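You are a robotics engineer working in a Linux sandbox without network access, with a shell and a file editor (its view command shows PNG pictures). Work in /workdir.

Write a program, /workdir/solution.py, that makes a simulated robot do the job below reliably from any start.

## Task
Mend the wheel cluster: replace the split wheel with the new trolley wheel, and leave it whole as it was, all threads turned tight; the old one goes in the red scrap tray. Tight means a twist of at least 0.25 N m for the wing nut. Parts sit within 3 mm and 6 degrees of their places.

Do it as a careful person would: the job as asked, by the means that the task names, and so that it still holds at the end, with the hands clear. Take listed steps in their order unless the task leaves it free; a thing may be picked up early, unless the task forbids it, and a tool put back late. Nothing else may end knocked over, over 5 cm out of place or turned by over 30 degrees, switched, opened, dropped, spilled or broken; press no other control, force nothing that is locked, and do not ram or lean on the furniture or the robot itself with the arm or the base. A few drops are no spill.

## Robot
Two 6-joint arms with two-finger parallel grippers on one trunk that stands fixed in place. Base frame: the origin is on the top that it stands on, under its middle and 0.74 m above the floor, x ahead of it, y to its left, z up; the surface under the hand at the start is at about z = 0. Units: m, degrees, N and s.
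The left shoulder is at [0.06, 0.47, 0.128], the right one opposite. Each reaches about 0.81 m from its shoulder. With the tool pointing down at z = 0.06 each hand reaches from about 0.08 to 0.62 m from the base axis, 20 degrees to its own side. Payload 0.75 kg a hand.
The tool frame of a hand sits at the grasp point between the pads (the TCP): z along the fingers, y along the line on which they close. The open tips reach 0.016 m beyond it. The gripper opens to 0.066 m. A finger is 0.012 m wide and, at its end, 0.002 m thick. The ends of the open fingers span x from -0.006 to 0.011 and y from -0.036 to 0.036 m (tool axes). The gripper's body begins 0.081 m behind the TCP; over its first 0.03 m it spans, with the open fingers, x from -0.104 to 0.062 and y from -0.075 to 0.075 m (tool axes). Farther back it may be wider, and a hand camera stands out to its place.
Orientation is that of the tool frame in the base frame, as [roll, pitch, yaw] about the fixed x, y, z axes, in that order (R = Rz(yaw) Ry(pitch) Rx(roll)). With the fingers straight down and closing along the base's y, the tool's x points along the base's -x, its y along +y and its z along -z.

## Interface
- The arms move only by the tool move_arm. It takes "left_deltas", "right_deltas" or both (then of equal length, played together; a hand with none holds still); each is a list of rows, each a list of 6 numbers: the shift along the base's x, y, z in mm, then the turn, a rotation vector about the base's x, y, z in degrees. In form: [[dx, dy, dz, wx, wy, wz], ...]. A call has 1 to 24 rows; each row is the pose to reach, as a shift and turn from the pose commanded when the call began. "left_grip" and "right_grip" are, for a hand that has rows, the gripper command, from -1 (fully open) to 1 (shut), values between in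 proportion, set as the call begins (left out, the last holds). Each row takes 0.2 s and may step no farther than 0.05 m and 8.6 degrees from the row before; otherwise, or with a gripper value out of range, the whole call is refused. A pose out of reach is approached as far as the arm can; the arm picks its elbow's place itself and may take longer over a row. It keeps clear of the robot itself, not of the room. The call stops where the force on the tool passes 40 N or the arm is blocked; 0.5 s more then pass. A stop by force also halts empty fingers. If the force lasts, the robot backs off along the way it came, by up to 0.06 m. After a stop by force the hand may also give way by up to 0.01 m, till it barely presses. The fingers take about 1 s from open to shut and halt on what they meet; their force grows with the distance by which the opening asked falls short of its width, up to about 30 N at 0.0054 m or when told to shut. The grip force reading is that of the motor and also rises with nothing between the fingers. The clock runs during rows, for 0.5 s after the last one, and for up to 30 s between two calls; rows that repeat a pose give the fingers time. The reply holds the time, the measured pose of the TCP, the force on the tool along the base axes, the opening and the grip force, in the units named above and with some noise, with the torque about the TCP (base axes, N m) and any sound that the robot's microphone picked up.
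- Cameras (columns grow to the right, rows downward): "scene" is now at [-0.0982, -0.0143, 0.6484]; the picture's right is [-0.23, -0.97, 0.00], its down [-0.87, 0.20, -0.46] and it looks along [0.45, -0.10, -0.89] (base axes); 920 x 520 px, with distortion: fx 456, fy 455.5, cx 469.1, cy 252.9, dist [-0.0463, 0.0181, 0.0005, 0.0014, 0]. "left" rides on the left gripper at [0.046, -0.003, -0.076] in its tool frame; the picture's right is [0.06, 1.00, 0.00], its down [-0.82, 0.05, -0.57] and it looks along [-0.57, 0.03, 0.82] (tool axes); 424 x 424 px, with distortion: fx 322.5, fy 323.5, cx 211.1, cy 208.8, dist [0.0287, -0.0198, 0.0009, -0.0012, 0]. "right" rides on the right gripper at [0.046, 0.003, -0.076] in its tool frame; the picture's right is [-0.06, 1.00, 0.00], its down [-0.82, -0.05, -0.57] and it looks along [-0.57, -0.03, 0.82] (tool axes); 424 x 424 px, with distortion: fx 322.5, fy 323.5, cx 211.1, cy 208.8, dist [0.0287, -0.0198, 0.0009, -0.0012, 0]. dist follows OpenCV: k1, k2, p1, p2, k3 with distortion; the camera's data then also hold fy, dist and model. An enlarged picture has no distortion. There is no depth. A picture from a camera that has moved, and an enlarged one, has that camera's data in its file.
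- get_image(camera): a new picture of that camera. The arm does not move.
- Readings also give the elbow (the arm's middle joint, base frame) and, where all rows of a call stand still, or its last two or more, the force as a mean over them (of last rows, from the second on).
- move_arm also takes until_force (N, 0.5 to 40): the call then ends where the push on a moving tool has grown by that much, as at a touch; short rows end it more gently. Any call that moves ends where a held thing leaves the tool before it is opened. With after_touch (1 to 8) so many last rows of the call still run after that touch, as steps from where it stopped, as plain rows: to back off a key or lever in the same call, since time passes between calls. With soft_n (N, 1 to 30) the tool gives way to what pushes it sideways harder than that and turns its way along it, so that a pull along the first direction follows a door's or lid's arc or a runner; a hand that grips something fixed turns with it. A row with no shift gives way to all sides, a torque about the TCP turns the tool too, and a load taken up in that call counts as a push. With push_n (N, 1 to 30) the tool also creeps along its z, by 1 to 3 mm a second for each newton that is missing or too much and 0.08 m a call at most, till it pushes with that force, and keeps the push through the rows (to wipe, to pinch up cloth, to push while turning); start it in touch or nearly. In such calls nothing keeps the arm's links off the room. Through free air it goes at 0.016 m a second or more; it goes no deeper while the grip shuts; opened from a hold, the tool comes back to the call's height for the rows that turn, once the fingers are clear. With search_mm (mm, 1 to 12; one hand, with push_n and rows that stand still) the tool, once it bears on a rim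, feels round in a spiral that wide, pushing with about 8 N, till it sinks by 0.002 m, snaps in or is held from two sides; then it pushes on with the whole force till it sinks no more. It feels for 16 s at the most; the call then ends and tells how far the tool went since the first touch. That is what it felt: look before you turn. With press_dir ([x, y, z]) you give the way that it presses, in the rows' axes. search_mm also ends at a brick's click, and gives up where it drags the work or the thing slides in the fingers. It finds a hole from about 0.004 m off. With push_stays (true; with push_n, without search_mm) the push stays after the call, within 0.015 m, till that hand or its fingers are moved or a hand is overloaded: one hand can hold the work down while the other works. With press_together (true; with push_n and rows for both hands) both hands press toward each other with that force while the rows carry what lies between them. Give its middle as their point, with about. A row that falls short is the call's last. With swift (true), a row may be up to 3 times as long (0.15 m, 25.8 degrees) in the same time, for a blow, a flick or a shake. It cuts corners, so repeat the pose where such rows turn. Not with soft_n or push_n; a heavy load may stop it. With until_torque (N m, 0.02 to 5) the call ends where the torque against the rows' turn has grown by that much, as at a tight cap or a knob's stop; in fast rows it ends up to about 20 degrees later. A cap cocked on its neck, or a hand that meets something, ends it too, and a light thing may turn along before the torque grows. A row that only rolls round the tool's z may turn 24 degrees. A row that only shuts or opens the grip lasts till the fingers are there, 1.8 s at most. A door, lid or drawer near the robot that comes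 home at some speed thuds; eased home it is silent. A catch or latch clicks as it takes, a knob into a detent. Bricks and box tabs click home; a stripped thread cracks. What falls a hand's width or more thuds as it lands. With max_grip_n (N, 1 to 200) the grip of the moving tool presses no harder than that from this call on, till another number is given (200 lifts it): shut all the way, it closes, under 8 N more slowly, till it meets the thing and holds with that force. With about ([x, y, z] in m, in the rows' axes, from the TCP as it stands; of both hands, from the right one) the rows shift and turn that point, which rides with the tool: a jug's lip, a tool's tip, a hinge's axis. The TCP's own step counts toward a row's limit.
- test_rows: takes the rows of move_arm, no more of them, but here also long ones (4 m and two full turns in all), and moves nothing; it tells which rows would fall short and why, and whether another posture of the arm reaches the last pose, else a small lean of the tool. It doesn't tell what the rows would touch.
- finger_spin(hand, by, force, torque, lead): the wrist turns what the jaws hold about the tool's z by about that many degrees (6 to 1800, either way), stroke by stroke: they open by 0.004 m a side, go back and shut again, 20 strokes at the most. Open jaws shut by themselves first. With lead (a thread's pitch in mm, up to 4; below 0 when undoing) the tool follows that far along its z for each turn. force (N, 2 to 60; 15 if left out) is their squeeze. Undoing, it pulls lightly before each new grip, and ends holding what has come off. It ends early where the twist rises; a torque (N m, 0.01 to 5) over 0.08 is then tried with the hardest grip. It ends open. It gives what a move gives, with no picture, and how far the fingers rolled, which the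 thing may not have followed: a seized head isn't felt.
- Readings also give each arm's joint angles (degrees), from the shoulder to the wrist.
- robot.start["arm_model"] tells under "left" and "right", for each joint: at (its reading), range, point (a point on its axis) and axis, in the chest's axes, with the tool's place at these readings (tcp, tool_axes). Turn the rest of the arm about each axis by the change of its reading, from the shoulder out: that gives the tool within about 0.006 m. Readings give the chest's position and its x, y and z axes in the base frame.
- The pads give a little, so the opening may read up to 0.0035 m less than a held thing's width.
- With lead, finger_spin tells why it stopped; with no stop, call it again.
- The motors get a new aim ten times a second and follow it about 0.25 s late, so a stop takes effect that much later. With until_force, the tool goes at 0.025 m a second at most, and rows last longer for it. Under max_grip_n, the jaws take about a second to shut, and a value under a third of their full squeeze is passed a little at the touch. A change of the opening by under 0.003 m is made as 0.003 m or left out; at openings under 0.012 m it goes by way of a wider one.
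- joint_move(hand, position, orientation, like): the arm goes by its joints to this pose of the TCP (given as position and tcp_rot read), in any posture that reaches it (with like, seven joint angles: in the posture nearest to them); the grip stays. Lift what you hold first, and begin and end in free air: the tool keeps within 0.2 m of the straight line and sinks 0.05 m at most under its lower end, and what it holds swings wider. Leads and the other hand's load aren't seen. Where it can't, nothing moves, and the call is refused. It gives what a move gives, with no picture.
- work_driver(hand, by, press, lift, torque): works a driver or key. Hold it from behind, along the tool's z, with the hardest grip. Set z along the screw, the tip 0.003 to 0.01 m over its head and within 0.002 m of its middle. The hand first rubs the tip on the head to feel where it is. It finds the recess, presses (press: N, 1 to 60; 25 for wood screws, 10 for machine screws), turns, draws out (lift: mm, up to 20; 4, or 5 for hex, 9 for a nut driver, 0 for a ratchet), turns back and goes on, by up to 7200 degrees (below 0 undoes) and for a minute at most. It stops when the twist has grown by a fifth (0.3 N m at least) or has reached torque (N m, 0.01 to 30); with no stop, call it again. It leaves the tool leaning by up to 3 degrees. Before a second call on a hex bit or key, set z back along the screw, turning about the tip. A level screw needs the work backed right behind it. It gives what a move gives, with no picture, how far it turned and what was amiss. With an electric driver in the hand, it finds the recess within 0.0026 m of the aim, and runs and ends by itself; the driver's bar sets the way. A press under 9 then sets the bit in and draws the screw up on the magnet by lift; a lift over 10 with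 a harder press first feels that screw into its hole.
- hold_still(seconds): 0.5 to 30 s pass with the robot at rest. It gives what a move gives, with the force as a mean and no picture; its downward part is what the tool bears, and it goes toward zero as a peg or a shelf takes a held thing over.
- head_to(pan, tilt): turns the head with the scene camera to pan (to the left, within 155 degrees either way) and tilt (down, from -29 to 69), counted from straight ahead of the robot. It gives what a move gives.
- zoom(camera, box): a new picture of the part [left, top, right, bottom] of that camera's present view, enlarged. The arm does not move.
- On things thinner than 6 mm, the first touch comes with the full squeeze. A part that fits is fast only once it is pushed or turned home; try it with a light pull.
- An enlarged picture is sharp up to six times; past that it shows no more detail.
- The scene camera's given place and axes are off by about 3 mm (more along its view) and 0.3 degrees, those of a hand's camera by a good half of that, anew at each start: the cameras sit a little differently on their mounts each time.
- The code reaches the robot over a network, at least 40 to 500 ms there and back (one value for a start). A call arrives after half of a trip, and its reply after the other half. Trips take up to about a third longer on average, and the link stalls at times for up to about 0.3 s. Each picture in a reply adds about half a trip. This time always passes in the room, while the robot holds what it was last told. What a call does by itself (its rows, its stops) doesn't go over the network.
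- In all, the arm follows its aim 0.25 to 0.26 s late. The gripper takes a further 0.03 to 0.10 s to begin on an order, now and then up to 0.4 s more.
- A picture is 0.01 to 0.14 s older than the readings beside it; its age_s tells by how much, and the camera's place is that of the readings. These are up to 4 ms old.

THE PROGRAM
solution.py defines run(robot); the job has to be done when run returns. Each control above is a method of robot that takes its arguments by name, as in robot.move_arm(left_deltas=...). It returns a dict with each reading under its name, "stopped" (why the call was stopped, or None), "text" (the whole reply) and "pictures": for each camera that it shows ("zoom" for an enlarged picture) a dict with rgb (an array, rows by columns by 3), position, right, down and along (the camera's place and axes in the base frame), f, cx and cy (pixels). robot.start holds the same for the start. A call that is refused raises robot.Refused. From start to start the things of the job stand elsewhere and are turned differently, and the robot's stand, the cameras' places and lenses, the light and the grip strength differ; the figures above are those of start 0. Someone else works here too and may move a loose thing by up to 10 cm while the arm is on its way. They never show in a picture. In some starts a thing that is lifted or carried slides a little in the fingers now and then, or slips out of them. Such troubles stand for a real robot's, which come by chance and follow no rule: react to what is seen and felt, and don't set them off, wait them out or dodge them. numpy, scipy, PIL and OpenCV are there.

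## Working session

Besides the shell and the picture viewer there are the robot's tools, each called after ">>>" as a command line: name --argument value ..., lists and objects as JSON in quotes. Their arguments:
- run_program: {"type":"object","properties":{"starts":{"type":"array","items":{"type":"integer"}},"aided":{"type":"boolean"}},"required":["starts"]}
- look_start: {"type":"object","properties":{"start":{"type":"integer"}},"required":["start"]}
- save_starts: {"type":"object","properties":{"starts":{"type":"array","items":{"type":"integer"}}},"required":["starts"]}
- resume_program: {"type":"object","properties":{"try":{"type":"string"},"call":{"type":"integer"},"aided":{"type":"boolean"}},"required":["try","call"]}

Start 0 reads:
time: 0.0
left_position: [0.3506, 0.0519, 0.2405]
left_tcp_rot: [179.3, -0.5, 179.9]
left_contact_force: [-0.1, 1.3, -0.5]
left_moment: [0.05, 0.01, 0.03]
left_opening: 0.066
left_gripper_force: 0.0
left_joint angles: [55.2, 39.5, 0.0, 27.2, 0.1, 114.2, 55.0]
left_elbow: [0.1949, 0.276, 0.3219]
right_position: [0.3487, -0.2311, 0.2434]
right_tcp_rot: [-179.7, -0.4, -179.9]
right_contact_force: [-0.2, -0.1, -0.5]
right_moment: [0.02, 0.0, 0.01]
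right_opening: 0.066
right_gripper_force: 0.1
right_joint angles: [39.6, 3.4, 0.0, 82.9, 0.1, 94.3, 39.4]
right_elbow: [0.12, -0.4209, 0.4239]
chest position: [0.0, 0.0, 0.1281]
chest axes: [[1.0, 0.0, 0.0], [0.0, 1.0, 0.0], [0.0, 0.0, 1.0]]
head pan, tilt: [-13.0, 62.8]
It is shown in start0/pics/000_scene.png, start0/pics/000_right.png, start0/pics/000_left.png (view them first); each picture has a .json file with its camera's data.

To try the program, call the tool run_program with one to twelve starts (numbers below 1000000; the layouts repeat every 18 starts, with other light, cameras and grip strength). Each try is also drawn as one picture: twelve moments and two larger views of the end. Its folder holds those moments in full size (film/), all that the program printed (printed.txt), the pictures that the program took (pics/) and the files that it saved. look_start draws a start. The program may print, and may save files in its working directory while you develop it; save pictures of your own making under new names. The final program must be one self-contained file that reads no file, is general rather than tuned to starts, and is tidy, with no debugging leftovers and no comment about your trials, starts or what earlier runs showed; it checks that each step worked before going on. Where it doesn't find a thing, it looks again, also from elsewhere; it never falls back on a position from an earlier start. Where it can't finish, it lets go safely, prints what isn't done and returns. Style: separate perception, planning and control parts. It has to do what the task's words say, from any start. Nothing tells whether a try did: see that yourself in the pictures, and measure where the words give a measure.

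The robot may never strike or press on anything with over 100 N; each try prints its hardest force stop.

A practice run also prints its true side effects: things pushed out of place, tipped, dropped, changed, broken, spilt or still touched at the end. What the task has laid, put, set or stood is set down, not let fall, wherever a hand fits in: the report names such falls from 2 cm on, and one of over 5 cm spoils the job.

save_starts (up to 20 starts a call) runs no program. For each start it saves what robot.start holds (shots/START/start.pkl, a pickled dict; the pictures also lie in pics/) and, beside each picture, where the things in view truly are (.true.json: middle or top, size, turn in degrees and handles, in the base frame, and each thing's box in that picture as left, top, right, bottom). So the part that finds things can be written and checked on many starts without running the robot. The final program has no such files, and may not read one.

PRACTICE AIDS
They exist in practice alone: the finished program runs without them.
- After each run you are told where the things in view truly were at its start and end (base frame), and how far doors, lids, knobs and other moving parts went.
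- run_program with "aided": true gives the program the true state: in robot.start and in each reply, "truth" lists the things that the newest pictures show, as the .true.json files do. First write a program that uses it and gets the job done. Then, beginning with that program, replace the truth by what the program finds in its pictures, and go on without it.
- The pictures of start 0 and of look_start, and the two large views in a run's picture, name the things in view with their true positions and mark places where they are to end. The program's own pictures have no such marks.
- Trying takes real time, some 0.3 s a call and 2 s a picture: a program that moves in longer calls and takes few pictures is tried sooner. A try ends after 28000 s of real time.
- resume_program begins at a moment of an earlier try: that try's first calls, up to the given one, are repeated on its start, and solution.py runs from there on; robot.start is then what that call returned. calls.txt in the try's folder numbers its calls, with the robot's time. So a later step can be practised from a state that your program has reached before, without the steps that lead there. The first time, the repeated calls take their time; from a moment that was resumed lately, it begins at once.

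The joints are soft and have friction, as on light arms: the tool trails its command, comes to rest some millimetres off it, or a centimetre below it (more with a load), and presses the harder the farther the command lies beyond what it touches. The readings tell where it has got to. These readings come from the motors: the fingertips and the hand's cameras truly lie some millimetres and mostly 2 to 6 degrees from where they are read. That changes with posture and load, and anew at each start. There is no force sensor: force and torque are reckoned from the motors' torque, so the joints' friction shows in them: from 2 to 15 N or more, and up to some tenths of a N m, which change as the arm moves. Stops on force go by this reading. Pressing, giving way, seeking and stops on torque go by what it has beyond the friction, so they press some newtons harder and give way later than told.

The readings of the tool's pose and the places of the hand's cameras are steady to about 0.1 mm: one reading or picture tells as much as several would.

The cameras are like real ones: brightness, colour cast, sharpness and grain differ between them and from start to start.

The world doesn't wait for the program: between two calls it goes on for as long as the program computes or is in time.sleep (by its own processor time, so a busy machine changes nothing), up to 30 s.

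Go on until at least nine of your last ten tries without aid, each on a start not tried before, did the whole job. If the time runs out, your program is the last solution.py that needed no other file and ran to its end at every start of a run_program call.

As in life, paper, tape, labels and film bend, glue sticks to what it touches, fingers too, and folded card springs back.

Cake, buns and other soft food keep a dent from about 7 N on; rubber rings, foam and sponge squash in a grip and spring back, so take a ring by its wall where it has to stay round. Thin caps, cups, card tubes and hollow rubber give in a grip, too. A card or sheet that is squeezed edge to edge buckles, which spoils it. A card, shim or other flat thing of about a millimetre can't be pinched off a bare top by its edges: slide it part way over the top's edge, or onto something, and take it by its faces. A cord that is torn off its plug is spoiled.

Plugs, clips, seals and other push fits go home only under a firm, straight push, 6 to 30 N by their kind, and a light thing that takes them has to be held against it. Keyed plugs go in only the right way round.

```bash
cd /workdir; ls -laR . | head -50; cat start0/pics/*.json; nproc; free -g; python3 -V; pip list 2>/dev/null | head -50
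```

```text
.:
total 16
drwxr-xr-x  4 agent agent 4096 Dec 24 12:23 .
drwxr-xr-x 22 root  root  4096 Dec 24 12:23 ..
drwxr-xr-x  2 agent agent 4096 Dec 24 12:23 pics
drwxr-xr-x  3 agent agent 4096 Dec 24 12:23 start0

./pics:
total 8
drwxr-xr-x 2 agent agent 4096 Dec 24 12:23 .
drwxr-xr-x 4 agent agent 4096 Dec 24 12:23 ..

./start0:
total 12
drwxr-xr-x 3 agent agent 4096 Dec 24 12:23 .
drwxr-xr-x 4 agent agent 4096 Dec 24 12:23 ..
drwxr-xr-x 2 agent agent 4096 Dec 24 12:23 pics

./start0/pics:
total 1144
drwxr-xr-x 2 agent agent   4096 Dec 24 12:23 .
drwxr-xr-x 3 agent agent   4096 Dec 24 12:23 ..
-rw-r--r-- 1 agent agent    275 Jan  1  1970 000_left.json
-rw-r--r-- 1 agent agent 253211 Jan  1  1970 000_left.png
-rw-r--r-- 1 agent agent    279 Jan  1  1970 000_right.json
-rw-r--r-- 1 agent agent 210750 Jan  1  1970 000_right.png
-rw-r--r-- 1 agent agent    279 Jan  1  1970 000_scene.json
-rw-r--r-- 1 agent agent 681808 Jan  1  1970 000_scene.png
{"position": [0.304, 0.0484, 0.3167], "right": [-0.0583, 0.9982, 0.0132], "down": [0.8214, 0.0404, 0.5689], "along": [0.5673, 0.044, -0.8223], "f": 322.5, "cx": 211.1, "cy": 208.8, "fy": 323.5, "dist": [0.0287, -0.0198, 0.0009, -0.0012, 0], "model": "radial", "age_s": 0.025}{"position": [0.3026, -0.2287, 0.3191], "right": [0.0572, 0.9984, -0.0049], "down": [0.8208, -0.0443, 0.5693], "along": [0.5682, -0.0365, -0.822], "f": 322.5, "cx": 211.1, "cy": 208.8, "fy": 323.5, "dist": [0.0287, -0.0198, 0.0009, -0.0012, 0], "model": "radial", "age_s": 0.049}{"position": [-0.0982, -0.0143, 0.6484], "right": [-0.2251, -0.9743, 0.0], "down": [-0.8666, 0.2002, -0.4572], "along": [0.4454, -0.1029, -0.8894], "f": 456.0, "cx": 469.1, "cy": 252.9, "fy": 455.5, "dist": [-0.0463, 0.0181, 0.0005, 0.0014, 0], "model": "radial", "age_s": 0.025}2
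               total        used        free      shared  buff/cache   available
Mem:               3           0           3           0           0           3
Swap:              0           0           0
Python 3.13.15
```

View /workdir/start0/pics/000_scene.png

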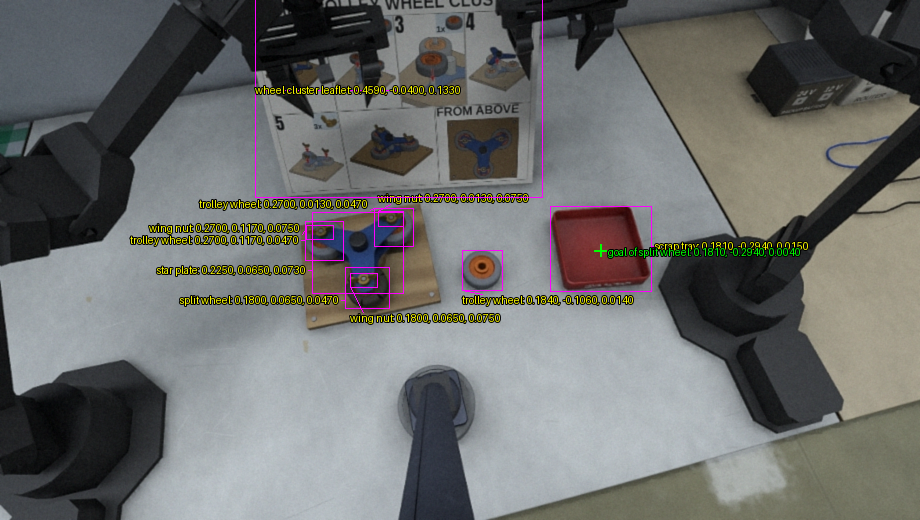

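View /workdir/start0/pics/000_right.png

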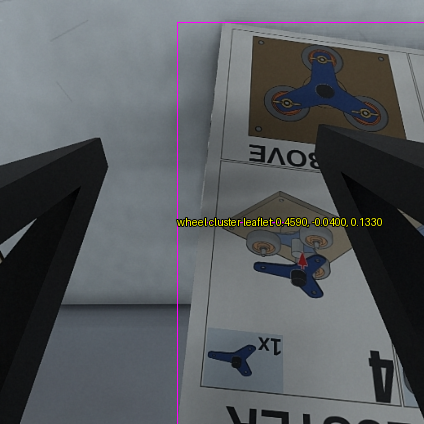

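View /workdir/start0/pics/000_left.png

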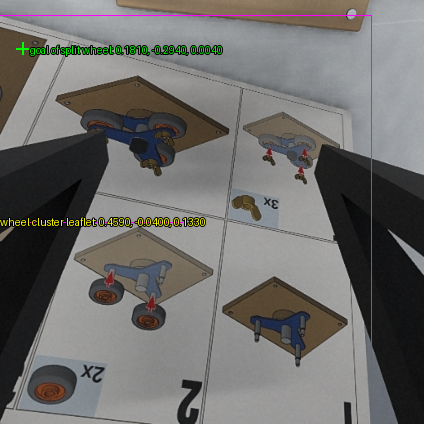

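>>> save_starts --starts '[0,1,2,3,4,5,6,7,8,9,10,11,12,13,14,15,16,17]'

```text
shots/0: start.pkl, pics/000_scene.true.json, pics/000_right.true.json, pics/000_left.true.json
shots/1: start.pkl, pics/000_scene.true.json, pics/000_right.true.json, pics/000_left.true.json
shots/2: start.pkl, pics/000_scene.true.json, pics/000_right.true.json, pics/000_left.true.json
shots/3: start.pkl, pics/000_scene.true.json, pics/000_right.true.json, pics/000_left.true.json
shots/4: start.pkl, pics/000_scene.true.json, pics/000_right.true.json, pics/000_left.true.json
shots/5: start.pkl, pics/000_scene.true.json, pics/000_right.true.json, pics/000_left.true.json
shots/6: start.pkl, pics/000_scene.true.json, pics/000_right.true.json, pics/000_left.true.json
shots/7: start.pkl, pics/000_scene.true.json, pics/000_right.true.json, pics/000_left.true.json
shots/8: start.pkl, pics/000_scene.true.json, pics/000_right.true.json, pics/000_left.true.json
shots/9: start.pkl, pics/000_scene.true.json, pics/000_right.true.json, pics/000_left.true.json
shots/10: start.pkl, pics/000_scene.true.json, pics/000_right.true.json, pics/000_left.true.json
shots/11: start.pkl, pics/000_scene.true.json, pics/000_right.true.json, pics/000_left.true.json
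shots/12: start.pkl, pics/000_scene.true.json, pics/000_right.true.json, pics/000_left.true.json
shots/13: start.pkl, pics/000_scene.true.json, pics/000_right.true.json, pics/000_left.true.json
shots/14: start.pkl, pics/000_scene.true.json, pics/000_right.true.json, pics/000_left.true.json
shots/15: start.pkl, pics/000_scene.true.json, pics/000_right.true.json, pics/000_left.true.json
shots/16: start.pkl, pics/000_scene.true.json, pics/000_right.true.json, pics/000_left.true.json
shots/17: start.pkl, pics/000_scene.true.json, pics/000_right.true.json, pics/000_left.true.json
```

```bash
cd /workdir; ls shots shots/0 shots/0/pics; cat shots/0/pics/*scene.true.json; python3 -c "
import pickle
d=pickle.load(open('shots/0/start.pkl','rb'))
for k,v in d.items():
    if k!='pictures': print(k, v)
print({k:{kk:(vv if kk!='rgb' else vv.shape) for kk,vv in v.items()} for k,v in d['pictures'].items()})
"; python3 -c "
import numpy, scipy, cv2, PIL; print(numpy.__version__, scipy.__version__, cv2.__version__, PIL.__version__)
import matplotlib"
```

```text
shots:
0
1
10
11
12
13
14
15
16
17
2
3
4
5
6
7
8
9

shots/0:
pics
start.pkl

shots/0/pics:
000_left.json
000_left.png
000_left.true.json
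000_right.json
000_right.png
000_right.true.json
000_scene.json
000_scene.png
000_scene.true.json
{"time_s": 0.0, "things": [{"name": "trolley wheel", "centre": [0.27, 0.013, 0.047], "size": [0.06, 0.06, 0.028], "yaw": -90.0, "tilt": 0, "foot_top_z": [0.033, 0.061], "box": [374, 208, 413, 246]}, {"name": "trolley wheel", "centre": [0.27, 0.117, 0.047], "size": [0.06, 0.06, 0.028], "yaw": -90.0, "tilt": 0, "foot_top_z": [0.033, 0.061], "box": [305, 221, 343, 260]}, {"name": "trolley wheel", "centre": [0.184, -0.106, 0.014], "size": [0.06, 0.06, 0.028], "yaw": 33.0, "tilt": 0, "foot_top_z": [0.0, 0.028], "box": [462, 250, 502, 290]}, {"name": "star plate", "centre": [0.225, 0.065, 0.073], "size": [0.13, 0.116, 0.021], "yaw": -90.0, "tilt": 0, "foot_top_z": [0.062, 0.083], "box": [312, 212, 403, 293]}, {"name": "wing nut", "centre": [0.27, 0.013, 0.075], "size": [0.038, 0.016, 0.02], "yaw": -90.0, "tilt": 0, "foot_top_z": [0.065, 0.085], "box": [378, 211, 403, 226]}, {"name": "wing nut", "centre": [0.27, 0.117, 0.075], "size": [0.038, 0.016, 0.02], "yaw": -90.0, "tilt": 0, "foot_top_z": [0.065, 0.085], "box": [306, 225, 333, 239]}, {"name": "wing nut", "centre": [0.18, 0.065, 0.075], "size": [0.038, 0.016, 0.02], "yaw": -90.0, "tilt": 0, "foot_top_z": [0.065, 0.085], "box": [350, 273, 377, 287]}, {"name": "split wheel", "centre": [0.18, 0.065, 0.047], "size": [0.06, 0.06, 0.028], "yaw": -90.0, "tilt": 0, "foot_top_z": [0.033, 0.061], "box": [345, 267, 389, 308]}, {"name": "red scrap tray", "top": [0.181, -0.294, 0.004], "size": [0.12, 0.12], "yaw": -98.0}, {"name": "wheel cluster leaflet", "centre": [0.459, -0.04, 0.133], "size": [0.42, 0.193, 0.265], "yaw": -99.0, "tilt": 0, "foot_top_z": [0.0, 0.265], "box": [255, -14, 542, 197]}, {"name": "scrap tray", "centre": [0.181,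 -0.294, 0.015], "size": [0.13, 0.13, 0.03], "yaw": -98.0, "tilt": 0, "foot_top_z": [0.0, 0.03], "box": [550, 206, 651, 291]}]}stopped None
text time: 0.0
left_position: [0.3506, 0.0519, 0.2405]
left_tcp_rot: [179.3, -0.5, 179.9]
left_contact_force: [-0.1, 1.3, -0.5]
left_moment: [0.05, 0.01, 0.03]
left_opening: 0.066
left_gripper_force: 0.0
left_joint angles: [55.2, 39.5, 0.0, 27.2, 0.1, 114.2, 55.0]
left_elbow: [0.1949, 0.276, 0.3219]
right_position: [0.3487, -0.2311, 0.2434]
right_tcp_rot: [-179.7, -0.4, -179.9]
right_contact_force: [-0.2, -0.1, -0.5]
right_moment: [0.02, 0.0, 0.01]
right_opening: 0.066
right_gripper_force: 0.1
right_joint angles: [39.6, 3.4, 0.0, 82.9, 0.1, 94.3, 39.4]
right_elbow: [0.12, -0.4209, 0.4239]
chest position: [0.0, 0.0, 0.1281]
chest axes: [[1.0, 0.0, 0.0], [0.0, 1.0, 0.0], [0.0, 0.0, 1.0]]
head pan, tilt: [-13.0, 62.8]
time 0.0
left_position [0.3506, 0.0519, 0.2405]
left_tcp_rot [179.3, -0.5, 179.9]
left_contact_force [-0.1, 1.3, -0.5]
left_moment [0.05, 0.01, 0.03]
left_opening 0.066
left_gripper_force 0.0
left_joint angles [55.2, 39.5, 0.0, 27.2, 0.1, 114.2, 55.0]
left_elbow [0.1949, 0.276, 0.3219]
right_position [0.3487, -0.2311, 0.2434]
right_tcp_rot [-179.7, -0.4, -179.9]
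right_contact_force [-0.2, -0.1, -0.5]
right_moment [0.02, 0.0, 0.01]
right_opening 0.066
right_gripper_force 0.1
right_joint angles [39.6, 3.4, 0.0, 82.9, 0.1, 94.3, 39.4]
right_elbow [0.12, -0.4209, 0.4239]
chest position [0.0, 0.0, 0.1281]
chest axes [[1.0, 0.0, 0.0], [0.0, 1.0, 0.0], [0.0, 0.0, 1.0]]
head pan, tilt [-13.0, 62.8]
arm_model {'left': {'at': [55.18, 39.5, 0.0, 27.22, 0.06, 114.15, 55.02], 'range': [[-175.0, 175.0], [-104.0, 70.0], [0.0, 0.0], [2.0, 178.0], [-175.0, 175.0], [-105.0, 126.0], [-175.0, 175.0]], 'point': [[0.06, 0.47, -0.048], [0.06, 0.47, 0.0], [0.06, 0.47, 0.0], [0.1952, 0.2756, 0.1936], [0.3001, 0.1248, 0.2727], [0.3526, 0.0494, 0.3122], [0.3516, 0.0507, 0.2075]], 'axis': [[0.0, 0.0, -1.0], [0.8209, 0.571, 0.0], [0.0, 0.0, 0.0], [0.8209, 0.571, 0.0], [-0.5245, 0.7541, -0.3953], [0.8212, 0.5707, -0.001], [0.0095, -0.0119, 0.9999]], 'slides': [False, False, False, False, False, False, False], 'tcp': [0.3507, 0.0518, 0.1125], 'tool_axes': [[-1.0, 0.0023, 0.0087], [0.0025, 0.9999, 0.0119], [-0.0087, 0.0119, -0.9999]]}, 'right': {'at': [39.57, 3.43, 0.0, 82.88, 0.07, 94.28, 39.44], 'range': [[-175.0, 175.0], [-104.0, 70.0], [0.0, 0.0], [2.0, 178.0], [-175.0, 175.0], [-105.0, 126.0], [-175.0, 175.0]], 'point': [[0.06, -0.47, -0.048], [0.06, -0.47, 0.0], [0.06, -0.47, 0.0], [0.1197, -0.4207, 0.2959], [0.2735, -0.2936, 0.3088], [0.3504, -0.23, 0.3152], [0.3495, -0.2306, 0.2105]], 'axis': [[0.0, 0.0, 1.0], [-0.637, 0.7709, 0.0], [0.0, 0.0, 0.0], [-0.637, 0.7709, 0.0], [0.7693, 0.6356, 0.0644], [-0.637, 0.7708, 0.0012], [-0.0086, -0.0056, -0.9999]], 'slides': [False, False, False, False, False, False, False], 'tcp': [0.3488, -0.2311, 0.1155], 'tool_axes': [[-1.0, -0.0015, 0.0078], [-0.0016, 1.0, -0.0056], [-0.0078, -0.0056, -1.0]]}}
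{'scene': {'position': array([-0.0982, -0.0143,  0.6484]), 'right': array([-0.2251, -0.9743,  0.    ]), 'down': array([-0.8666,  0.2002, -0.4572]), 'along': array([ 0.4454, -0.1029, -0.8894]), 'f': 456.0, 'cx': 469.1, 'cy': 252.9, 'fy': 455.5, 'dist': array([-0.0463,  0.0181,  0.0005,  0.0014,  0.    ]), 'model': 'radial', 'age_s': 0.025, 'rgb': (520, 920, 3)}, 'right': {'position': array([ 0.3026, -0.2287,  0.3191]), 'right': array([ 0.0572,  0.9984, -0.0049]), 'down': array([ 0.8208, -0.0443,  0.5693]), 'along': array([ 0.5682, -0.0365, -0.822 ]), 'f': 322.5, 'cx': 211.1, 'cy': 208.8, 'fy': 323.5, 'dist': array([ 0.0287, -0.0198,  0.0009, -0.0012,  0.    ]), 'model': 'radial', 'age_s': 0.049, 'rgb': (424, 424, 3)}, 'left': {'position': array([0.304 , 0.0484, 0.3167]), 'right': array([-0.0583,  0.9982,  0.0132]), 'down': array([0.8214, 0.0404, 0.5689]), 'along': array([ 0.5673,  0.044 , -0.8223]), 'f': 322.5, 'cx': 211.1, 'cy': 208.8, 'fy': 323.5, 'dist': array([ 0.0287, -0.0198,  0.0009, -0.0012,  0.    ]), 'model': 'radial', 'age_s': 0.025, 'rgb': (424, 424, 3)}}
2.3.5 1.16.1 4.12.0 12.3.0Traceback (most recent call last):
  File "<string>", line 3, in <module>
    import matplotlib
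ModuleNotFoundError: No module named 'matplotlib'
```

```bash
cd /workdir; mkdir -p tools view; cat > tools/mont.py <<'E'
import sys, cv2, numpy as np
def montage(imgs, cols, w=None, labels=None):
    out=[]
    h0,w0=imgs[0].shape[:2]
    if w is None: w=w0
    h=int(h0*w/w0)
    for i,im in enumerate(imgs):
        s=min(w/im.shape[1],h/im.shape[0])
        r=cv2.resize(im,(int(im.shape[1]*s),int(im.shape[0]*s)),interpolation=cv2.INTER_AREA if s<1 else cv2.INTER_CUBIC)
        c=np.zeros((h,w,3),np.uint8); c[:r.shape[0],:r.shape[1]]=r
        if labels: cv2.putText(c,str(labels[i]),(3,14),cv2.FONT_HERSHEY_SIMPLEX,0.45,(0,255,255),1)
        out.append(c)
    while len(out)%cols: out.append(np.zeros((h,w,3),np.uint8))
    return np.vstack([np.hstack(out[i:i+cols]) for i in range(0,len(out),cols)])
if __name__=='__main__':
    o,cols,w=sys.argv[1],int(sys.argv[2]),int(sys.argv[3])
    fs=sys.argv[4:]
    cv2.imwrite(o,montage([cv2.imread(f) for f in fs],cols,w,[f[-28:] for f in fs]))
E
python3 tools/mont.py view/m1.png 3 660 $(for i in 0 1 2 3 4 5 6 7 8; do echo shots/$i/pics/000_scene.png; done)
python3 tools/mont.py view/m2.png 3 660 $(for i in 9 10 11 12 13 14 15 16 17; do echo shots/$i/pics/000_scene.png; done)
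python3 - <<'E'
import json,pickle
for s in range(18):
    t=json.load(open(f'shots/{s}/pics/000_scene.true.json'))['things']
    d=pickle.load(open(f'shots/{s}/start.pkl','rb'))
    print(s, d['left_position'], d['right_position'], d['head pan, tilt'], d['pictures']['scene']['position'], d['arm_model']['left']['point'][0], d['chest position'])
    for x in t:
        if x['name']=='red scrap tray': continue
        print('    ',x['name'],x.get('centre',x.get('top')),x['size'],x['yaw'])
E
```

```text
0 [0.3506, 0.0519, 0.2405] [0.3487, -0.2311, 0.2434] [-13.0, 62.8] [-0.0982 -0.0143  0.6484] [0.06, 0.47, -0.048] [0.0, 0.0, 0.1281]
     trolley wheel [0.27, 0.013, 0.047] [0.06, 0.06, 0.028] -90.0
     trolley wheel [0.27, 0.117, 0.047] [0.06, 0.06, 0.028] -90.0
     trolley wheel [0.184, -0.106, 0.014] [0.06, 0.06, 0.028] 33.0
     star plate [0.225, 0.065, 0.073] [0.13, 0.116, 0.021] -90.0
     wing nut [0.27, 0.013, 0.075] [0.038, 0.016, 0.02] -90.0
     wing nut [0.27, 0.117, 0.075] [0.038, 0.016, 0.02] -90.0
     wing nut [0.18, 0.065, 0.075] [0.038, 0.016, 0.02] -90.0
     split wheel [0.18, 0.065, 0.047] [0.06, 0.06, 0.028] -90.0
     wheel cluster leaflet [0.459, -0.04, 0.133] [0.42, 0.193, 0.265] -99.0
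     scrap tray [0.181, -0.294, 0.015] [0.13, 0.13, 0.03] -98.0
1 [0.3312, 0.1268, 0.2418] [0.352, -0.2267, 0.2438] [-14.2, 68.8] [-0.1058 -0.0138  0.6422] [0.06, 0.47, -0.048] [-0.0, 0.0001, 0.1281]
     trolley wheel [0.27, 0.013, 0.047] [0.06, 0.06, 0.028] -90.0
     trolley wheel [0.27, 0.117, 0.047] [0.06, 0.06, 0.028] -90.0
     trolley wheel [0.144, -0.064, 0.014] [0.06, 0.06, 0.028] 43.0
     star plate [0.225, 0.065, 0.073] [0.13, 0.116, 0.021] -90.0
     wing nut [0.27, 0.013, 0.075] [0.038, 0.016, 0.02] -90.0
     wing nut [0.27, 0.117, 0.075] [0.038, 0.016, 0.02] -90.0
     wing nut [0.18, 0.065, 0.075] [0.038, 0.016, 0.02] -90.0
     split wheel [0.18, 0.065, 0.047] [0.06, 0.06, 0.028] -90.0
     wheel cluster leaflet [0.532, 0.138, 0.133] [0.42, 0.193, 0.265] -84.0
     scrap tray [0.118, -0.275, 0.015] [0.13, 0.13, 0.03] -56.0
2 [0.3455, 0.0772, 0.2413] [0.3102, -0.1714, 0.2863] [-1.2, 65.2] [-0.0996 -0.0013  0.6458] [0.06, 0.47, -0.048] [0.0002, -0.0001, 0.1281]
     trolley wheel [0.27, 0.013, 0.047] [0.06, 0.06, 0.028] -90.0
     trolley wheel [0.27, 0.117, 0.047] [0.06, 0.06, 0.028] -90.0
     trolley wheel [0.095, -0.04, 0.014] [0.06, 0.06, 0.028] -9.0
     star plate [0.225, 0.065, 0.073] [0.13, 0.116, 0.021] -90.0
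     wing nut [0.27, 0.013, 0.075] [0.038, 0.016, 0.02] -90.0
     wing nut [0.27, 0.117, 0.075] [0.038, 0.016, 0.02] -90.0
     wing nut [0.18, 0.065, 0.075] [0.038, 0.016, 0.02] -90.0
     split wheel [0.18, 0.065, 0.047] [0.06, 0.06, 0.028] -90.0
     wheel cluster leaflet [0.471, 0.016, 0.133] [0.42, 0.193, 0.265] -86.0
     scrap tray [0.253, -0.275, 0.015] [0.13, 0.13, 0.03] 47.0
3 [0.2857, 0.0531, 0.2638] [0.3564, -0.2191, 0.2426] [-11.2, 65.3] [-0.1008 -0.0118  0.6457] [0.06, 0.47, -0.048] [0.0002, 0.0001, 0.128]
     trolley wheel [0.27, 0.013, 0.047] [0.06, 0.06, 0.028] -90.0
     trolley wheel [0.27, 0.117, 0.047] [0.06, 0.06, 0.028] -90.0
     trolley wheel [0.153, -0.103, 0.014] [0.06, 0.06, 0.028] 59.0
     star plate [0.225, 0.065, 0.073] [0.13, 0.116, 0.021] -90.0
     wing nut [0.27, 0.013, 0.075] [0.038, 0.016, 0.02] -90.0
     wing nut [0.27, 0.117, 0.075] [0.038, 0.016, 0.02] -90.0
     wing nut [0.18, 0.065, 0.075] [0.038, 0.016, 0.02] -90.0
     split wheel [0.18, 0.065, 0.047] [0.06, 0.06, 0.028] -90.0
     scrap tray [0.314, -0.264, 0.015] [0.13, 0.13, 0.03] -107.0
     wheel cluster leaflet [0.461, 0.19, 0.133] [0.42, 0.193, 0.265] -75.0
4 [0.3361, 0.112, 0.2422] [0.3129, -0.1667, 0.2778] [7.8, 59.8] [-0.0937  0.009   0.6518] [0.06, 0.47, -0.048] [0.0, 0.0, 0.1281]
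     trolley wheel [0.27, 0.013, 0.047] [0.06, 0.06, 0.028] -90.0
     trolley wheel [0.27, 0.117, 0.047] [0.06, 0.06, 0.028] -90.0
     trolley wheel [0.105, 0.011, 0.014] [0.06, 0.06, 0.028] 21.0
     star plate [0.225, 0.065, 0.073] [0.13, 0.116, 0.021] -90.0
     wing nut [0.27, 0.013, 0.075] [0.038, 0.016, 0.02] -90.0
     wing nut [0.27, 0.117, 0.075] [0.038, 0.016, 0.02] -90.0
     wing nut [0.18, 0.065, 0.075] [0.038, 0.016, 0.02] -90.0
     split wheel [0.18, 0.065, 0.047] [0.06, 0.06, 0.028] -90.0
     wheel cluster leaflet [0.465, 0.1, 0.133] [0.42, 0.193, 0.265] -76.0
     scrap tray [0.3, -0.268, 0.015] [0.13, 0.13, 0.03] -113.0
5 [0.349, 0.0608, 0.2408] [0.355, -0.2212, 0.2431] [-27.9, 68.8] [-0.1106 -0.0262  0.6422] [0.06, 0.47, -0.048] [0.0, 0.0002, 0.128]
     trolley wheel [0.27, 0.013, 0.047] [0.06, 0.06, 0.028] -90.0
     trolley wheel [0.27, 0.117, 0.047] [0.06, 0.06, 0.028] -90.0
     trolley wheel [0.294, -0.148, 0.014] [0.06, 0.06, 0.028] 174.0
     star plate [0.225, 0.065, 0.073] [0.13, 0.116, 0.021] -90.0
     wing nut [0.27, 0.013, 0.075] [0.038, 0.016, 0.02] -90.0
     wing nut [0.27, 0.117, 0.075] [0.038, 0.016, 0.02] -90.0
     wing nut [0.18, 0.065, 0.075] [0.038, 0.016, 0.02] -90.0
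     split wheel [0.18, 0.065, 0.047] [0.06, 0.06, 0.028] -90.0
     wheel cluster leaflet [0.5, 0.01, 0.133] [0.42, 0.193, 0.265] -94.0
     scrap tray [0.239, -0.31, 0.015] [0.13, 0.13, 0.03] -115.0
6 [0.2826, 0.0671, 0.2794] [0.314, -0.1641, 0.2421] [-17.5, 62.2] [-0.0989 -0.0194  0.649 ] [0.06, 0.47, -0.048] [-0.0001, -0.0, 0.1281]
     trolley wheel [0.27, 0.013, 0.047] [0.06, 0.06, 0.028] -90.0
     trolley wheel [0.27, 0.117, 0.047] [0.06, 0.06, 0.028] -90.0
     trolley wheel [0.185, -0.141, 0.014] [0.06, 0.06, 0.028] 123.0
     star plate [0.225, 0.065, 0.073] [0.13, 0.116, 0.021] -90.0
     wing nut [0.27, 0.013, 0.075] [0.038, 0.016, 0.02] -90.0
     wing nut [0.27, 0.117, 0.075] [0.038, 0.016, 0.02] -90.0
     wing nut [0.18, 0.065, 0.075] [0.038, 0.016, 0.02] -90.0
     split wheel [0.18, 0.065, 0.047] [0.06, 0.06, 0.028] -90.0
     scrap tray [0.304, -0.303, 0.015] [0.13, 0.13, 0.03] -90.0
     wheel cluster leaflet [0.561, 0.029, 0.133] [0.42, 0.193, 0.265] -89.0
7 [0.344, 0.0847, 0.2421] [0.3103, -0.1718, 0.2433] [-1.5, 51.3] [-0.0842 -0.002   0.6624] [0.06, 0.47, -0.048] [-0.0001, -0.0, 0.1279]
     trolley wheel [0.27, 0.013, 0.047] [0.06, 0.06, 0.028] -90.0
     trolley wheel [0.27, 0.117, 0.047] [0.06, 0.06, 0.028] -90.0
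     trolley wheel [0.151, -0.101, 0.014] [0.06, 0.06, 0.028] -89.0
     star plate [0.225, 0.065, 0.073] [0.13, 0.116, 0.021] -90.0
     wing nut [0.27, 0.013, 0.075] [0.038, 0.016, 0.02] -90.0
     wing nut [0.27, 0.117, 0.075] [0.038, 0.016, 0.02] -90.0
     wing nut [0.18, 0.065, 0.075] [0.038, 0.016, 0.02] -90.0
     split wheel [0.18, 0.065, 0.047] [0.06, 0.06, 0.028] -90.0
     wheel cluster leaflet [0.499, -0.036, 0.133] [0.42, 0.193, 0.265] -109.0
     scrap tray [0.184, -0.282, 0.015] [0.13, 0.13, 0.03] -99.0
8 [0.3056, 0.1793, 0.2667] [0.3442, -0.083, 0.2409] [-20.8, 68.8] [-0.1077 -0.0198  0.6422] [0.06, 0.47, -0.048] [0.0001, -0.0, 0.1279]
     trolley wheel [0.27, 0.013, 0.047] [0.06, 0.06, 0.028] -90.0
     trolley wheel [0.27, 0.117, 0.047] [0.06, 0.06, 0.028] -90.0
     trolley wheel [0.12, 0.086, 0.014] [0.06, 0.06, 0.028] -116.0
     star plate [0.225, 0.065, 0.073] [0.13, 0.116, 0.021] -90.0
     wing nut [0.27, 0.013, 0.075] [0.038, 0.016, 0.02] -90.0
     wing nut [0.27, 0.117, 0.075] [0.038, 0.016, 0.02] -90.0
     wing nut [0.18, 0.065, 0.075] [0.038, 0.016, 0.02] -90.0
     split wheel [0.18, 0.065, 0.047] [0.06, 0.06, 0.028] -90.0
     wheel cluster leaflet [0.493, 0.083, 0.133] [0.42, 0.193, 0.265] -107.0
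     scrap tray [0.112, -0.21, 0.015] [0.13, 0.13, 0.03] -66.0
9 [0.3348, 0.1171, 0.2715] [0.3057, -0.1785, 0.2702] [-10.7, 60.3] [-0.0948 -0.0124  0.6512] [0.06, 0.47, -0.048] [-0.0001, 0.0001, 0.1282]
     trolley wheel [0.27, 0.013, 0.047] [0.06, 0.06, 0.028] -90.0
     trolley wheel [0.27, 0.117, 0.047] [0.06, 0.06, 0.028] -90.0
     trolley wheel [0.296, -0.1, 0.014] [0.06, 0.06, 0.028] 124.0
     star plate [0.225, 0.065, 0.073] [0.13, 0.116, 0.021] -90.0
     wing nut [0.27, 0.013, 0.075] [0.038, 0.016, 0.02] -90.0
     wing nut [0.27, 0.117, 0.075] [0.038, 0.016, 0.02] -90.0
     wing nut [0.18, 0.065, 0.075] [0.038, 0.016, 0.02] -90.0
     split wheel [0.18, 0.065, 0.047] [0.06, 0.06, 0.028] -90.0
     scrap tray [0.146, -0.235, 0.015] [0.13, 0.13, 0.03] -116.0
     wheel cluster leaflet [0.581, -0.042, 0.133] [0.42, 0.193, 0.265] -90.0
10 [0.3467, 0.2351, 0.2433] [0.2799, -0.0748, 0.2785] [12.9, 65.8] [-0.1018  0.0133  0.6452] [0.06, 0.47, -0.048] [0.0, 0.0001, 0.128]
     trolley wheel [0.27, 0.013, 0.047] [0.06, 0.06, 0.028] -90.0
     trolley wheel [0.27, 0.117, 0.047] [0.06, 0.06, 0.028] -90.0
     trolley wheel [0.062, 0.105, 0.014] [0.06, 0.06, 0.028] 7.0
     star plate [0.225, 0.065, 0.073] [0.13, 0.116, 0.021] -90.0
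     wing nut [0.27, 0.013, 0.075] [0.038, 0.016, 0.02] -90.0
     wing nut [0.27, 0.117, 0.075] [0.038, 0.016, 0.02] -90.0
     wing nut [0.18, 0.065, 0.075] [0.038, 0.016, 0.02] -90.0
     split wheel [0.18, 0.065, 0.047] [0.06, 0.06, 0.028] -90.0
     wheel cluster leaflet [0.459, 0.019, 0.133] [0.42, 0.193, 0.265] -89.0
     scrap tray [0.177, -0.153, 0.015] [0.13, 0.13, 0.03] -77.0
11 [0.2904, 0.0094, 0.241] [0.3745, -0.3522, 0.2842] [-14.6, 56.6] [-0.0919 -0.0178  0.6556] [0.06, 0.47, -0.048] [0.0, 0.0001, 0.1279]
     trolley wheel [0.32, -0.037, 0.047] [0.06, 0.06, 0.028] -90.0
     trolley wheel [0.32, 0.067, 0.047] [0.06, 0.06, 0.028] -90.0
     trolley wheel [0.113, -0.187, 0.014] [0.06, 0.06, 0.028] 38.0
     star plate [0.275, 0.015, 0.073] [0.13, 0.116, 0.021] -90.0
     wing nut [0.32, -0.037, 0.075] [0.038, 0.016, 0.02] -90.0
     wing nut [0.32, 0.067, 0.075] [0.038, 0.016, 0.02] -90.0
     wing nut [0.23, 0.015, 0.075] [0.038, 0.016, 0.02] -90.0
     split wheel [0.23, 0.015, 0.047] [0.06, 0.06, 0.028] -90.0
     scrap tray [0.321, -0.35, 0.015] [0.13, 0.13, 0.03] -101.0
     wheel cluster leaflet [0.533, -0.01, 0.133] [0.42, 0.193, 0.265] -101.0
12 [0.3428, 0.0915, 0.2647] [0.306, -0.1784, 0.2794] [-14.3, 52.1] [-0.0873 -0.0185  0.6614] [0.06, 0.47, -0.048] [0.0001, 0.0, 0.1278]
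     trolley wheel [0.27, 0.013, 0.047] [0.06, 0.06, 0.028] -90.0
     trolley wheel [0.27, 0.117, 0.047] [0.06, 0.06, 0.028] -90.0
     trolley wheel [0.29, -0.137, 0.014] [0.06, 0.06, 0.028] 135.0
     star plate [0.225, 0.065, 0.073] [0.13, 0.116, 0.021] -90.0
     wing nut [0.27, 0.013, 0.075] [0.038, 0.016, 0.02] -90.0
     wing nut [0.27, 0.117, 0.075] [0.038, 0.016, 0.02] -90.0
     wing nut [0.18, 0.065, 0.075] [0.038, 0.016, 0.02] -90.0
     split wheel [0.18, 0.065, 0.047] [0.06, 0.06, 0.028] -90.0
     wheel cluster leaflet [0.526, 0.094, 0.133] [0.42, 0.193, 0.265] -101.0
     scrap tray [0.222, -0.267, 0.015] [0.13, 0.13, 0.03] -91.0
13 [0.3405, 0.0984, 0.2419] [0.345, -0.236, 0.2425] [-23.3, 67.5] [-0.1071 -0.0227  0.6434] [0.06, 0.47, -0.048] [0.0002, -0.0002, 0.1281]
     trolley wheel [0.27, 0.013, 0.047] [0.06, 0.06, 0.028] -90.0
     trolley wheel [0.27, 0.117, 0.047] [0.06, 0.06, 0.028] -90.0
     trolley wheel [0.259, -0.093, 0.014] [0.06, 0.06, 0.028] -40.0
     star plate [0.225, 0.065, 0.073] [0.13, 0.116, 0.021] -90.0
     wing nut [0.27, 0.013, 0.075] [0.038, 0.016, 0.02] -90.0
     wing nut [0.27, 0.117, 0.075] [0.038, 0.016, 0.02] -90.0
     wing nut [0.18, 0.065, 0.075] [0.038, 0.016, 0.02] -90.0
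     split wheel [0.18, 0.065, 0.047] [0.06, 0.06, 0.028] -90.0
     wheel cluster leaflet [0.499, 0.005, 0.133] [0.42, 0.193, 0.265] -93.0
     scrap tray [0.272, -0.301, 0.015] [0.13, 0.13, 0.03] -96.0
14 [0.3437, 0.0856, 0.2412] [0.3074, -0.1765, 0.2895] [-29.2, 61.9] [-0.1037 -0.0315  0.6494] [0.06, 0.47, -0.048] [0.0001, 0.0001, 0.1278]
     trolley wheel [0.27, 0.013, 0.047] [0.06, 0.06, 0.028] -90.0
     trolley wheel [0.27, 0.117, 0.047] [0.06, 0.06, 0.028] -90.0
     trolley wheel [0.236, -0.088, 0.014] [0.06, 0.06, 0.028] 131.0
     star plate [0.225, 0.065, 0.073] [0.13, 0.116, 0.021] -90.0
     wing nut [0.27, 0.013, 0.075] [0.038, 0.016, 0.02] -90.0
     wing nut [0.27, 0.117, 0.075] [0.038, 0.016, 0.02] -90.0
     wing nut [0.18, 0.065, 0.075] [0.038, 0.016, 0.02] -90.0
     split wheel [0.18, 0.065, 0.047] [0.06, 0.06, 0.028] -90.0
     wheel cluster leaflet [0.518, 0.091, 0.133] [0.42, 0.193, 0.265] -75.0
     scrap tray [0.084, -0.197, 0.015] [0.13, 0.13, 0.03] 47.0
15 [0.3284, 0.1344, 0.2431] [0.2781, -0.0825, 0.2777] [34.9, 59.0] [-0.1045  0.0388  0.6527] [0.06, 0.47, -0.048] [-0.0, -0.0, 0.128]
     trolley wheel [0.13, -0.013, 0.047] [0.06, 0.06, 0.028] 90.0
     trolley wheel [0.13, -0.117, 0.047] [0.06, 0.06, 0.028] 90.0
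     trolley wheel [0.336, 0.055, 0.014] [0.06, 0.06, 0.028] -160.0
     star plate [0.175, -0.065, 0.073] [0.13, 0.116, 0.021] 90.0
     wing nut [0.13, -0.013, 0.075] [0.038, 0.016, 0.02] 90.0
     wing nut [0.13, -0.117, 0.075] [0.038, 0.016, 0.02] 90.0
     wing nut [0.22, -0.065, 0.075] [0.038, 0.016, 0.02] 90.0
     split wheel [0.22, -0.065, 0.047] [0.06, 0.06, 0.028] 90.0
     scrap tray [0.184, 0.208, 0.015] [0.13, 0.13, 0.03] 28.0
16 [0.3032, 0.1832, 0.2854] [0.3482, -0.0664, 0.241] [-14.9, 68.8] [-0.106  -0.0144  0.6422] [0.06, 0.47, -0.048] [0.0001, 0.0, 0.128]
     trolley wheel [0.27, 0.013, 0.047] [0.06, 0.06, 0.028] -90.0
     trolley wheel [0.27, 0.117, 0.047] [0.06, 0.06, 0.028] -90.0
     trolley wheel [0.112, 0.185, 0.014] [0.06, 0.06, 0.028] 148.0
     star plate [0.225, 0.065, 0.073] [0.13, 0.116, 0.021] -90.0
     wing nut [0.27, 0.013, 0.075] [0.038, 0.016, 0.02] -90.0
     wing nut [0.27, 0.117, 0.075] [0.038, 0.016, 0.02] -90.0
     wing nut [0.18, 0.065, 0.075] [0.038, 0.016, 0.02] -90.0
     split wheel [0.18, 0.065, 0.047] [0.06, 0.06, 0.028] -90.0
     wheel cluster leaflet [0.505, 0.093, 0.133] [0.42, 0.193, 0.265] -107.0
     scrap tray [0.129, -0.184, 0.015] [0.13, 0.13, 0.03] -98.0
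17 [0.2894, 0.0194, 0.2414] [0.2789, -0.2189, 0.324] [-32.4, 59.6] [-0.1034 -0.0359  0.652 ] [0.06, 0.47, -0.048] [0.0001, -0.0, 0.1281]
     trolley wheel [0.32, -0.037, 0.047] [0.06, 0.06, 0.028] -90.0
     trolley wheel [0.32, 0.067, 0.047] [0.06, 0.06, 0.028] -90.0
     trolley wheel [0.138, -0.11, 0.014] [0.06, 0.06, 0.028] 126.0
     star plate [0.275, 0.015, 0.073] [0.13, 0.116, 0.021] -90.0
     wing nut [0.32, -0.037, 0.075] [0.038, 0.016, 0.02] -90.0
     wing nut [0.32, 0.067, 0.075] [0.038, 0.016, 0.02] -90.0
     wing nut [0.23, 0.015, 0.075] [0.038, 0.016, 0.02] -90.0
     split wheel [0.23, 0.015, 0.047] [0.06, 0.06, 0.028] -90.0
     scrap tray [0.299, -0.332, 0.015] [0.13, 0.13, 0.03] -85.0
     wheel cluster leaflet [0.574, 0.14, 0.133] [0.42, 0.193, 0.265] -92.0
```

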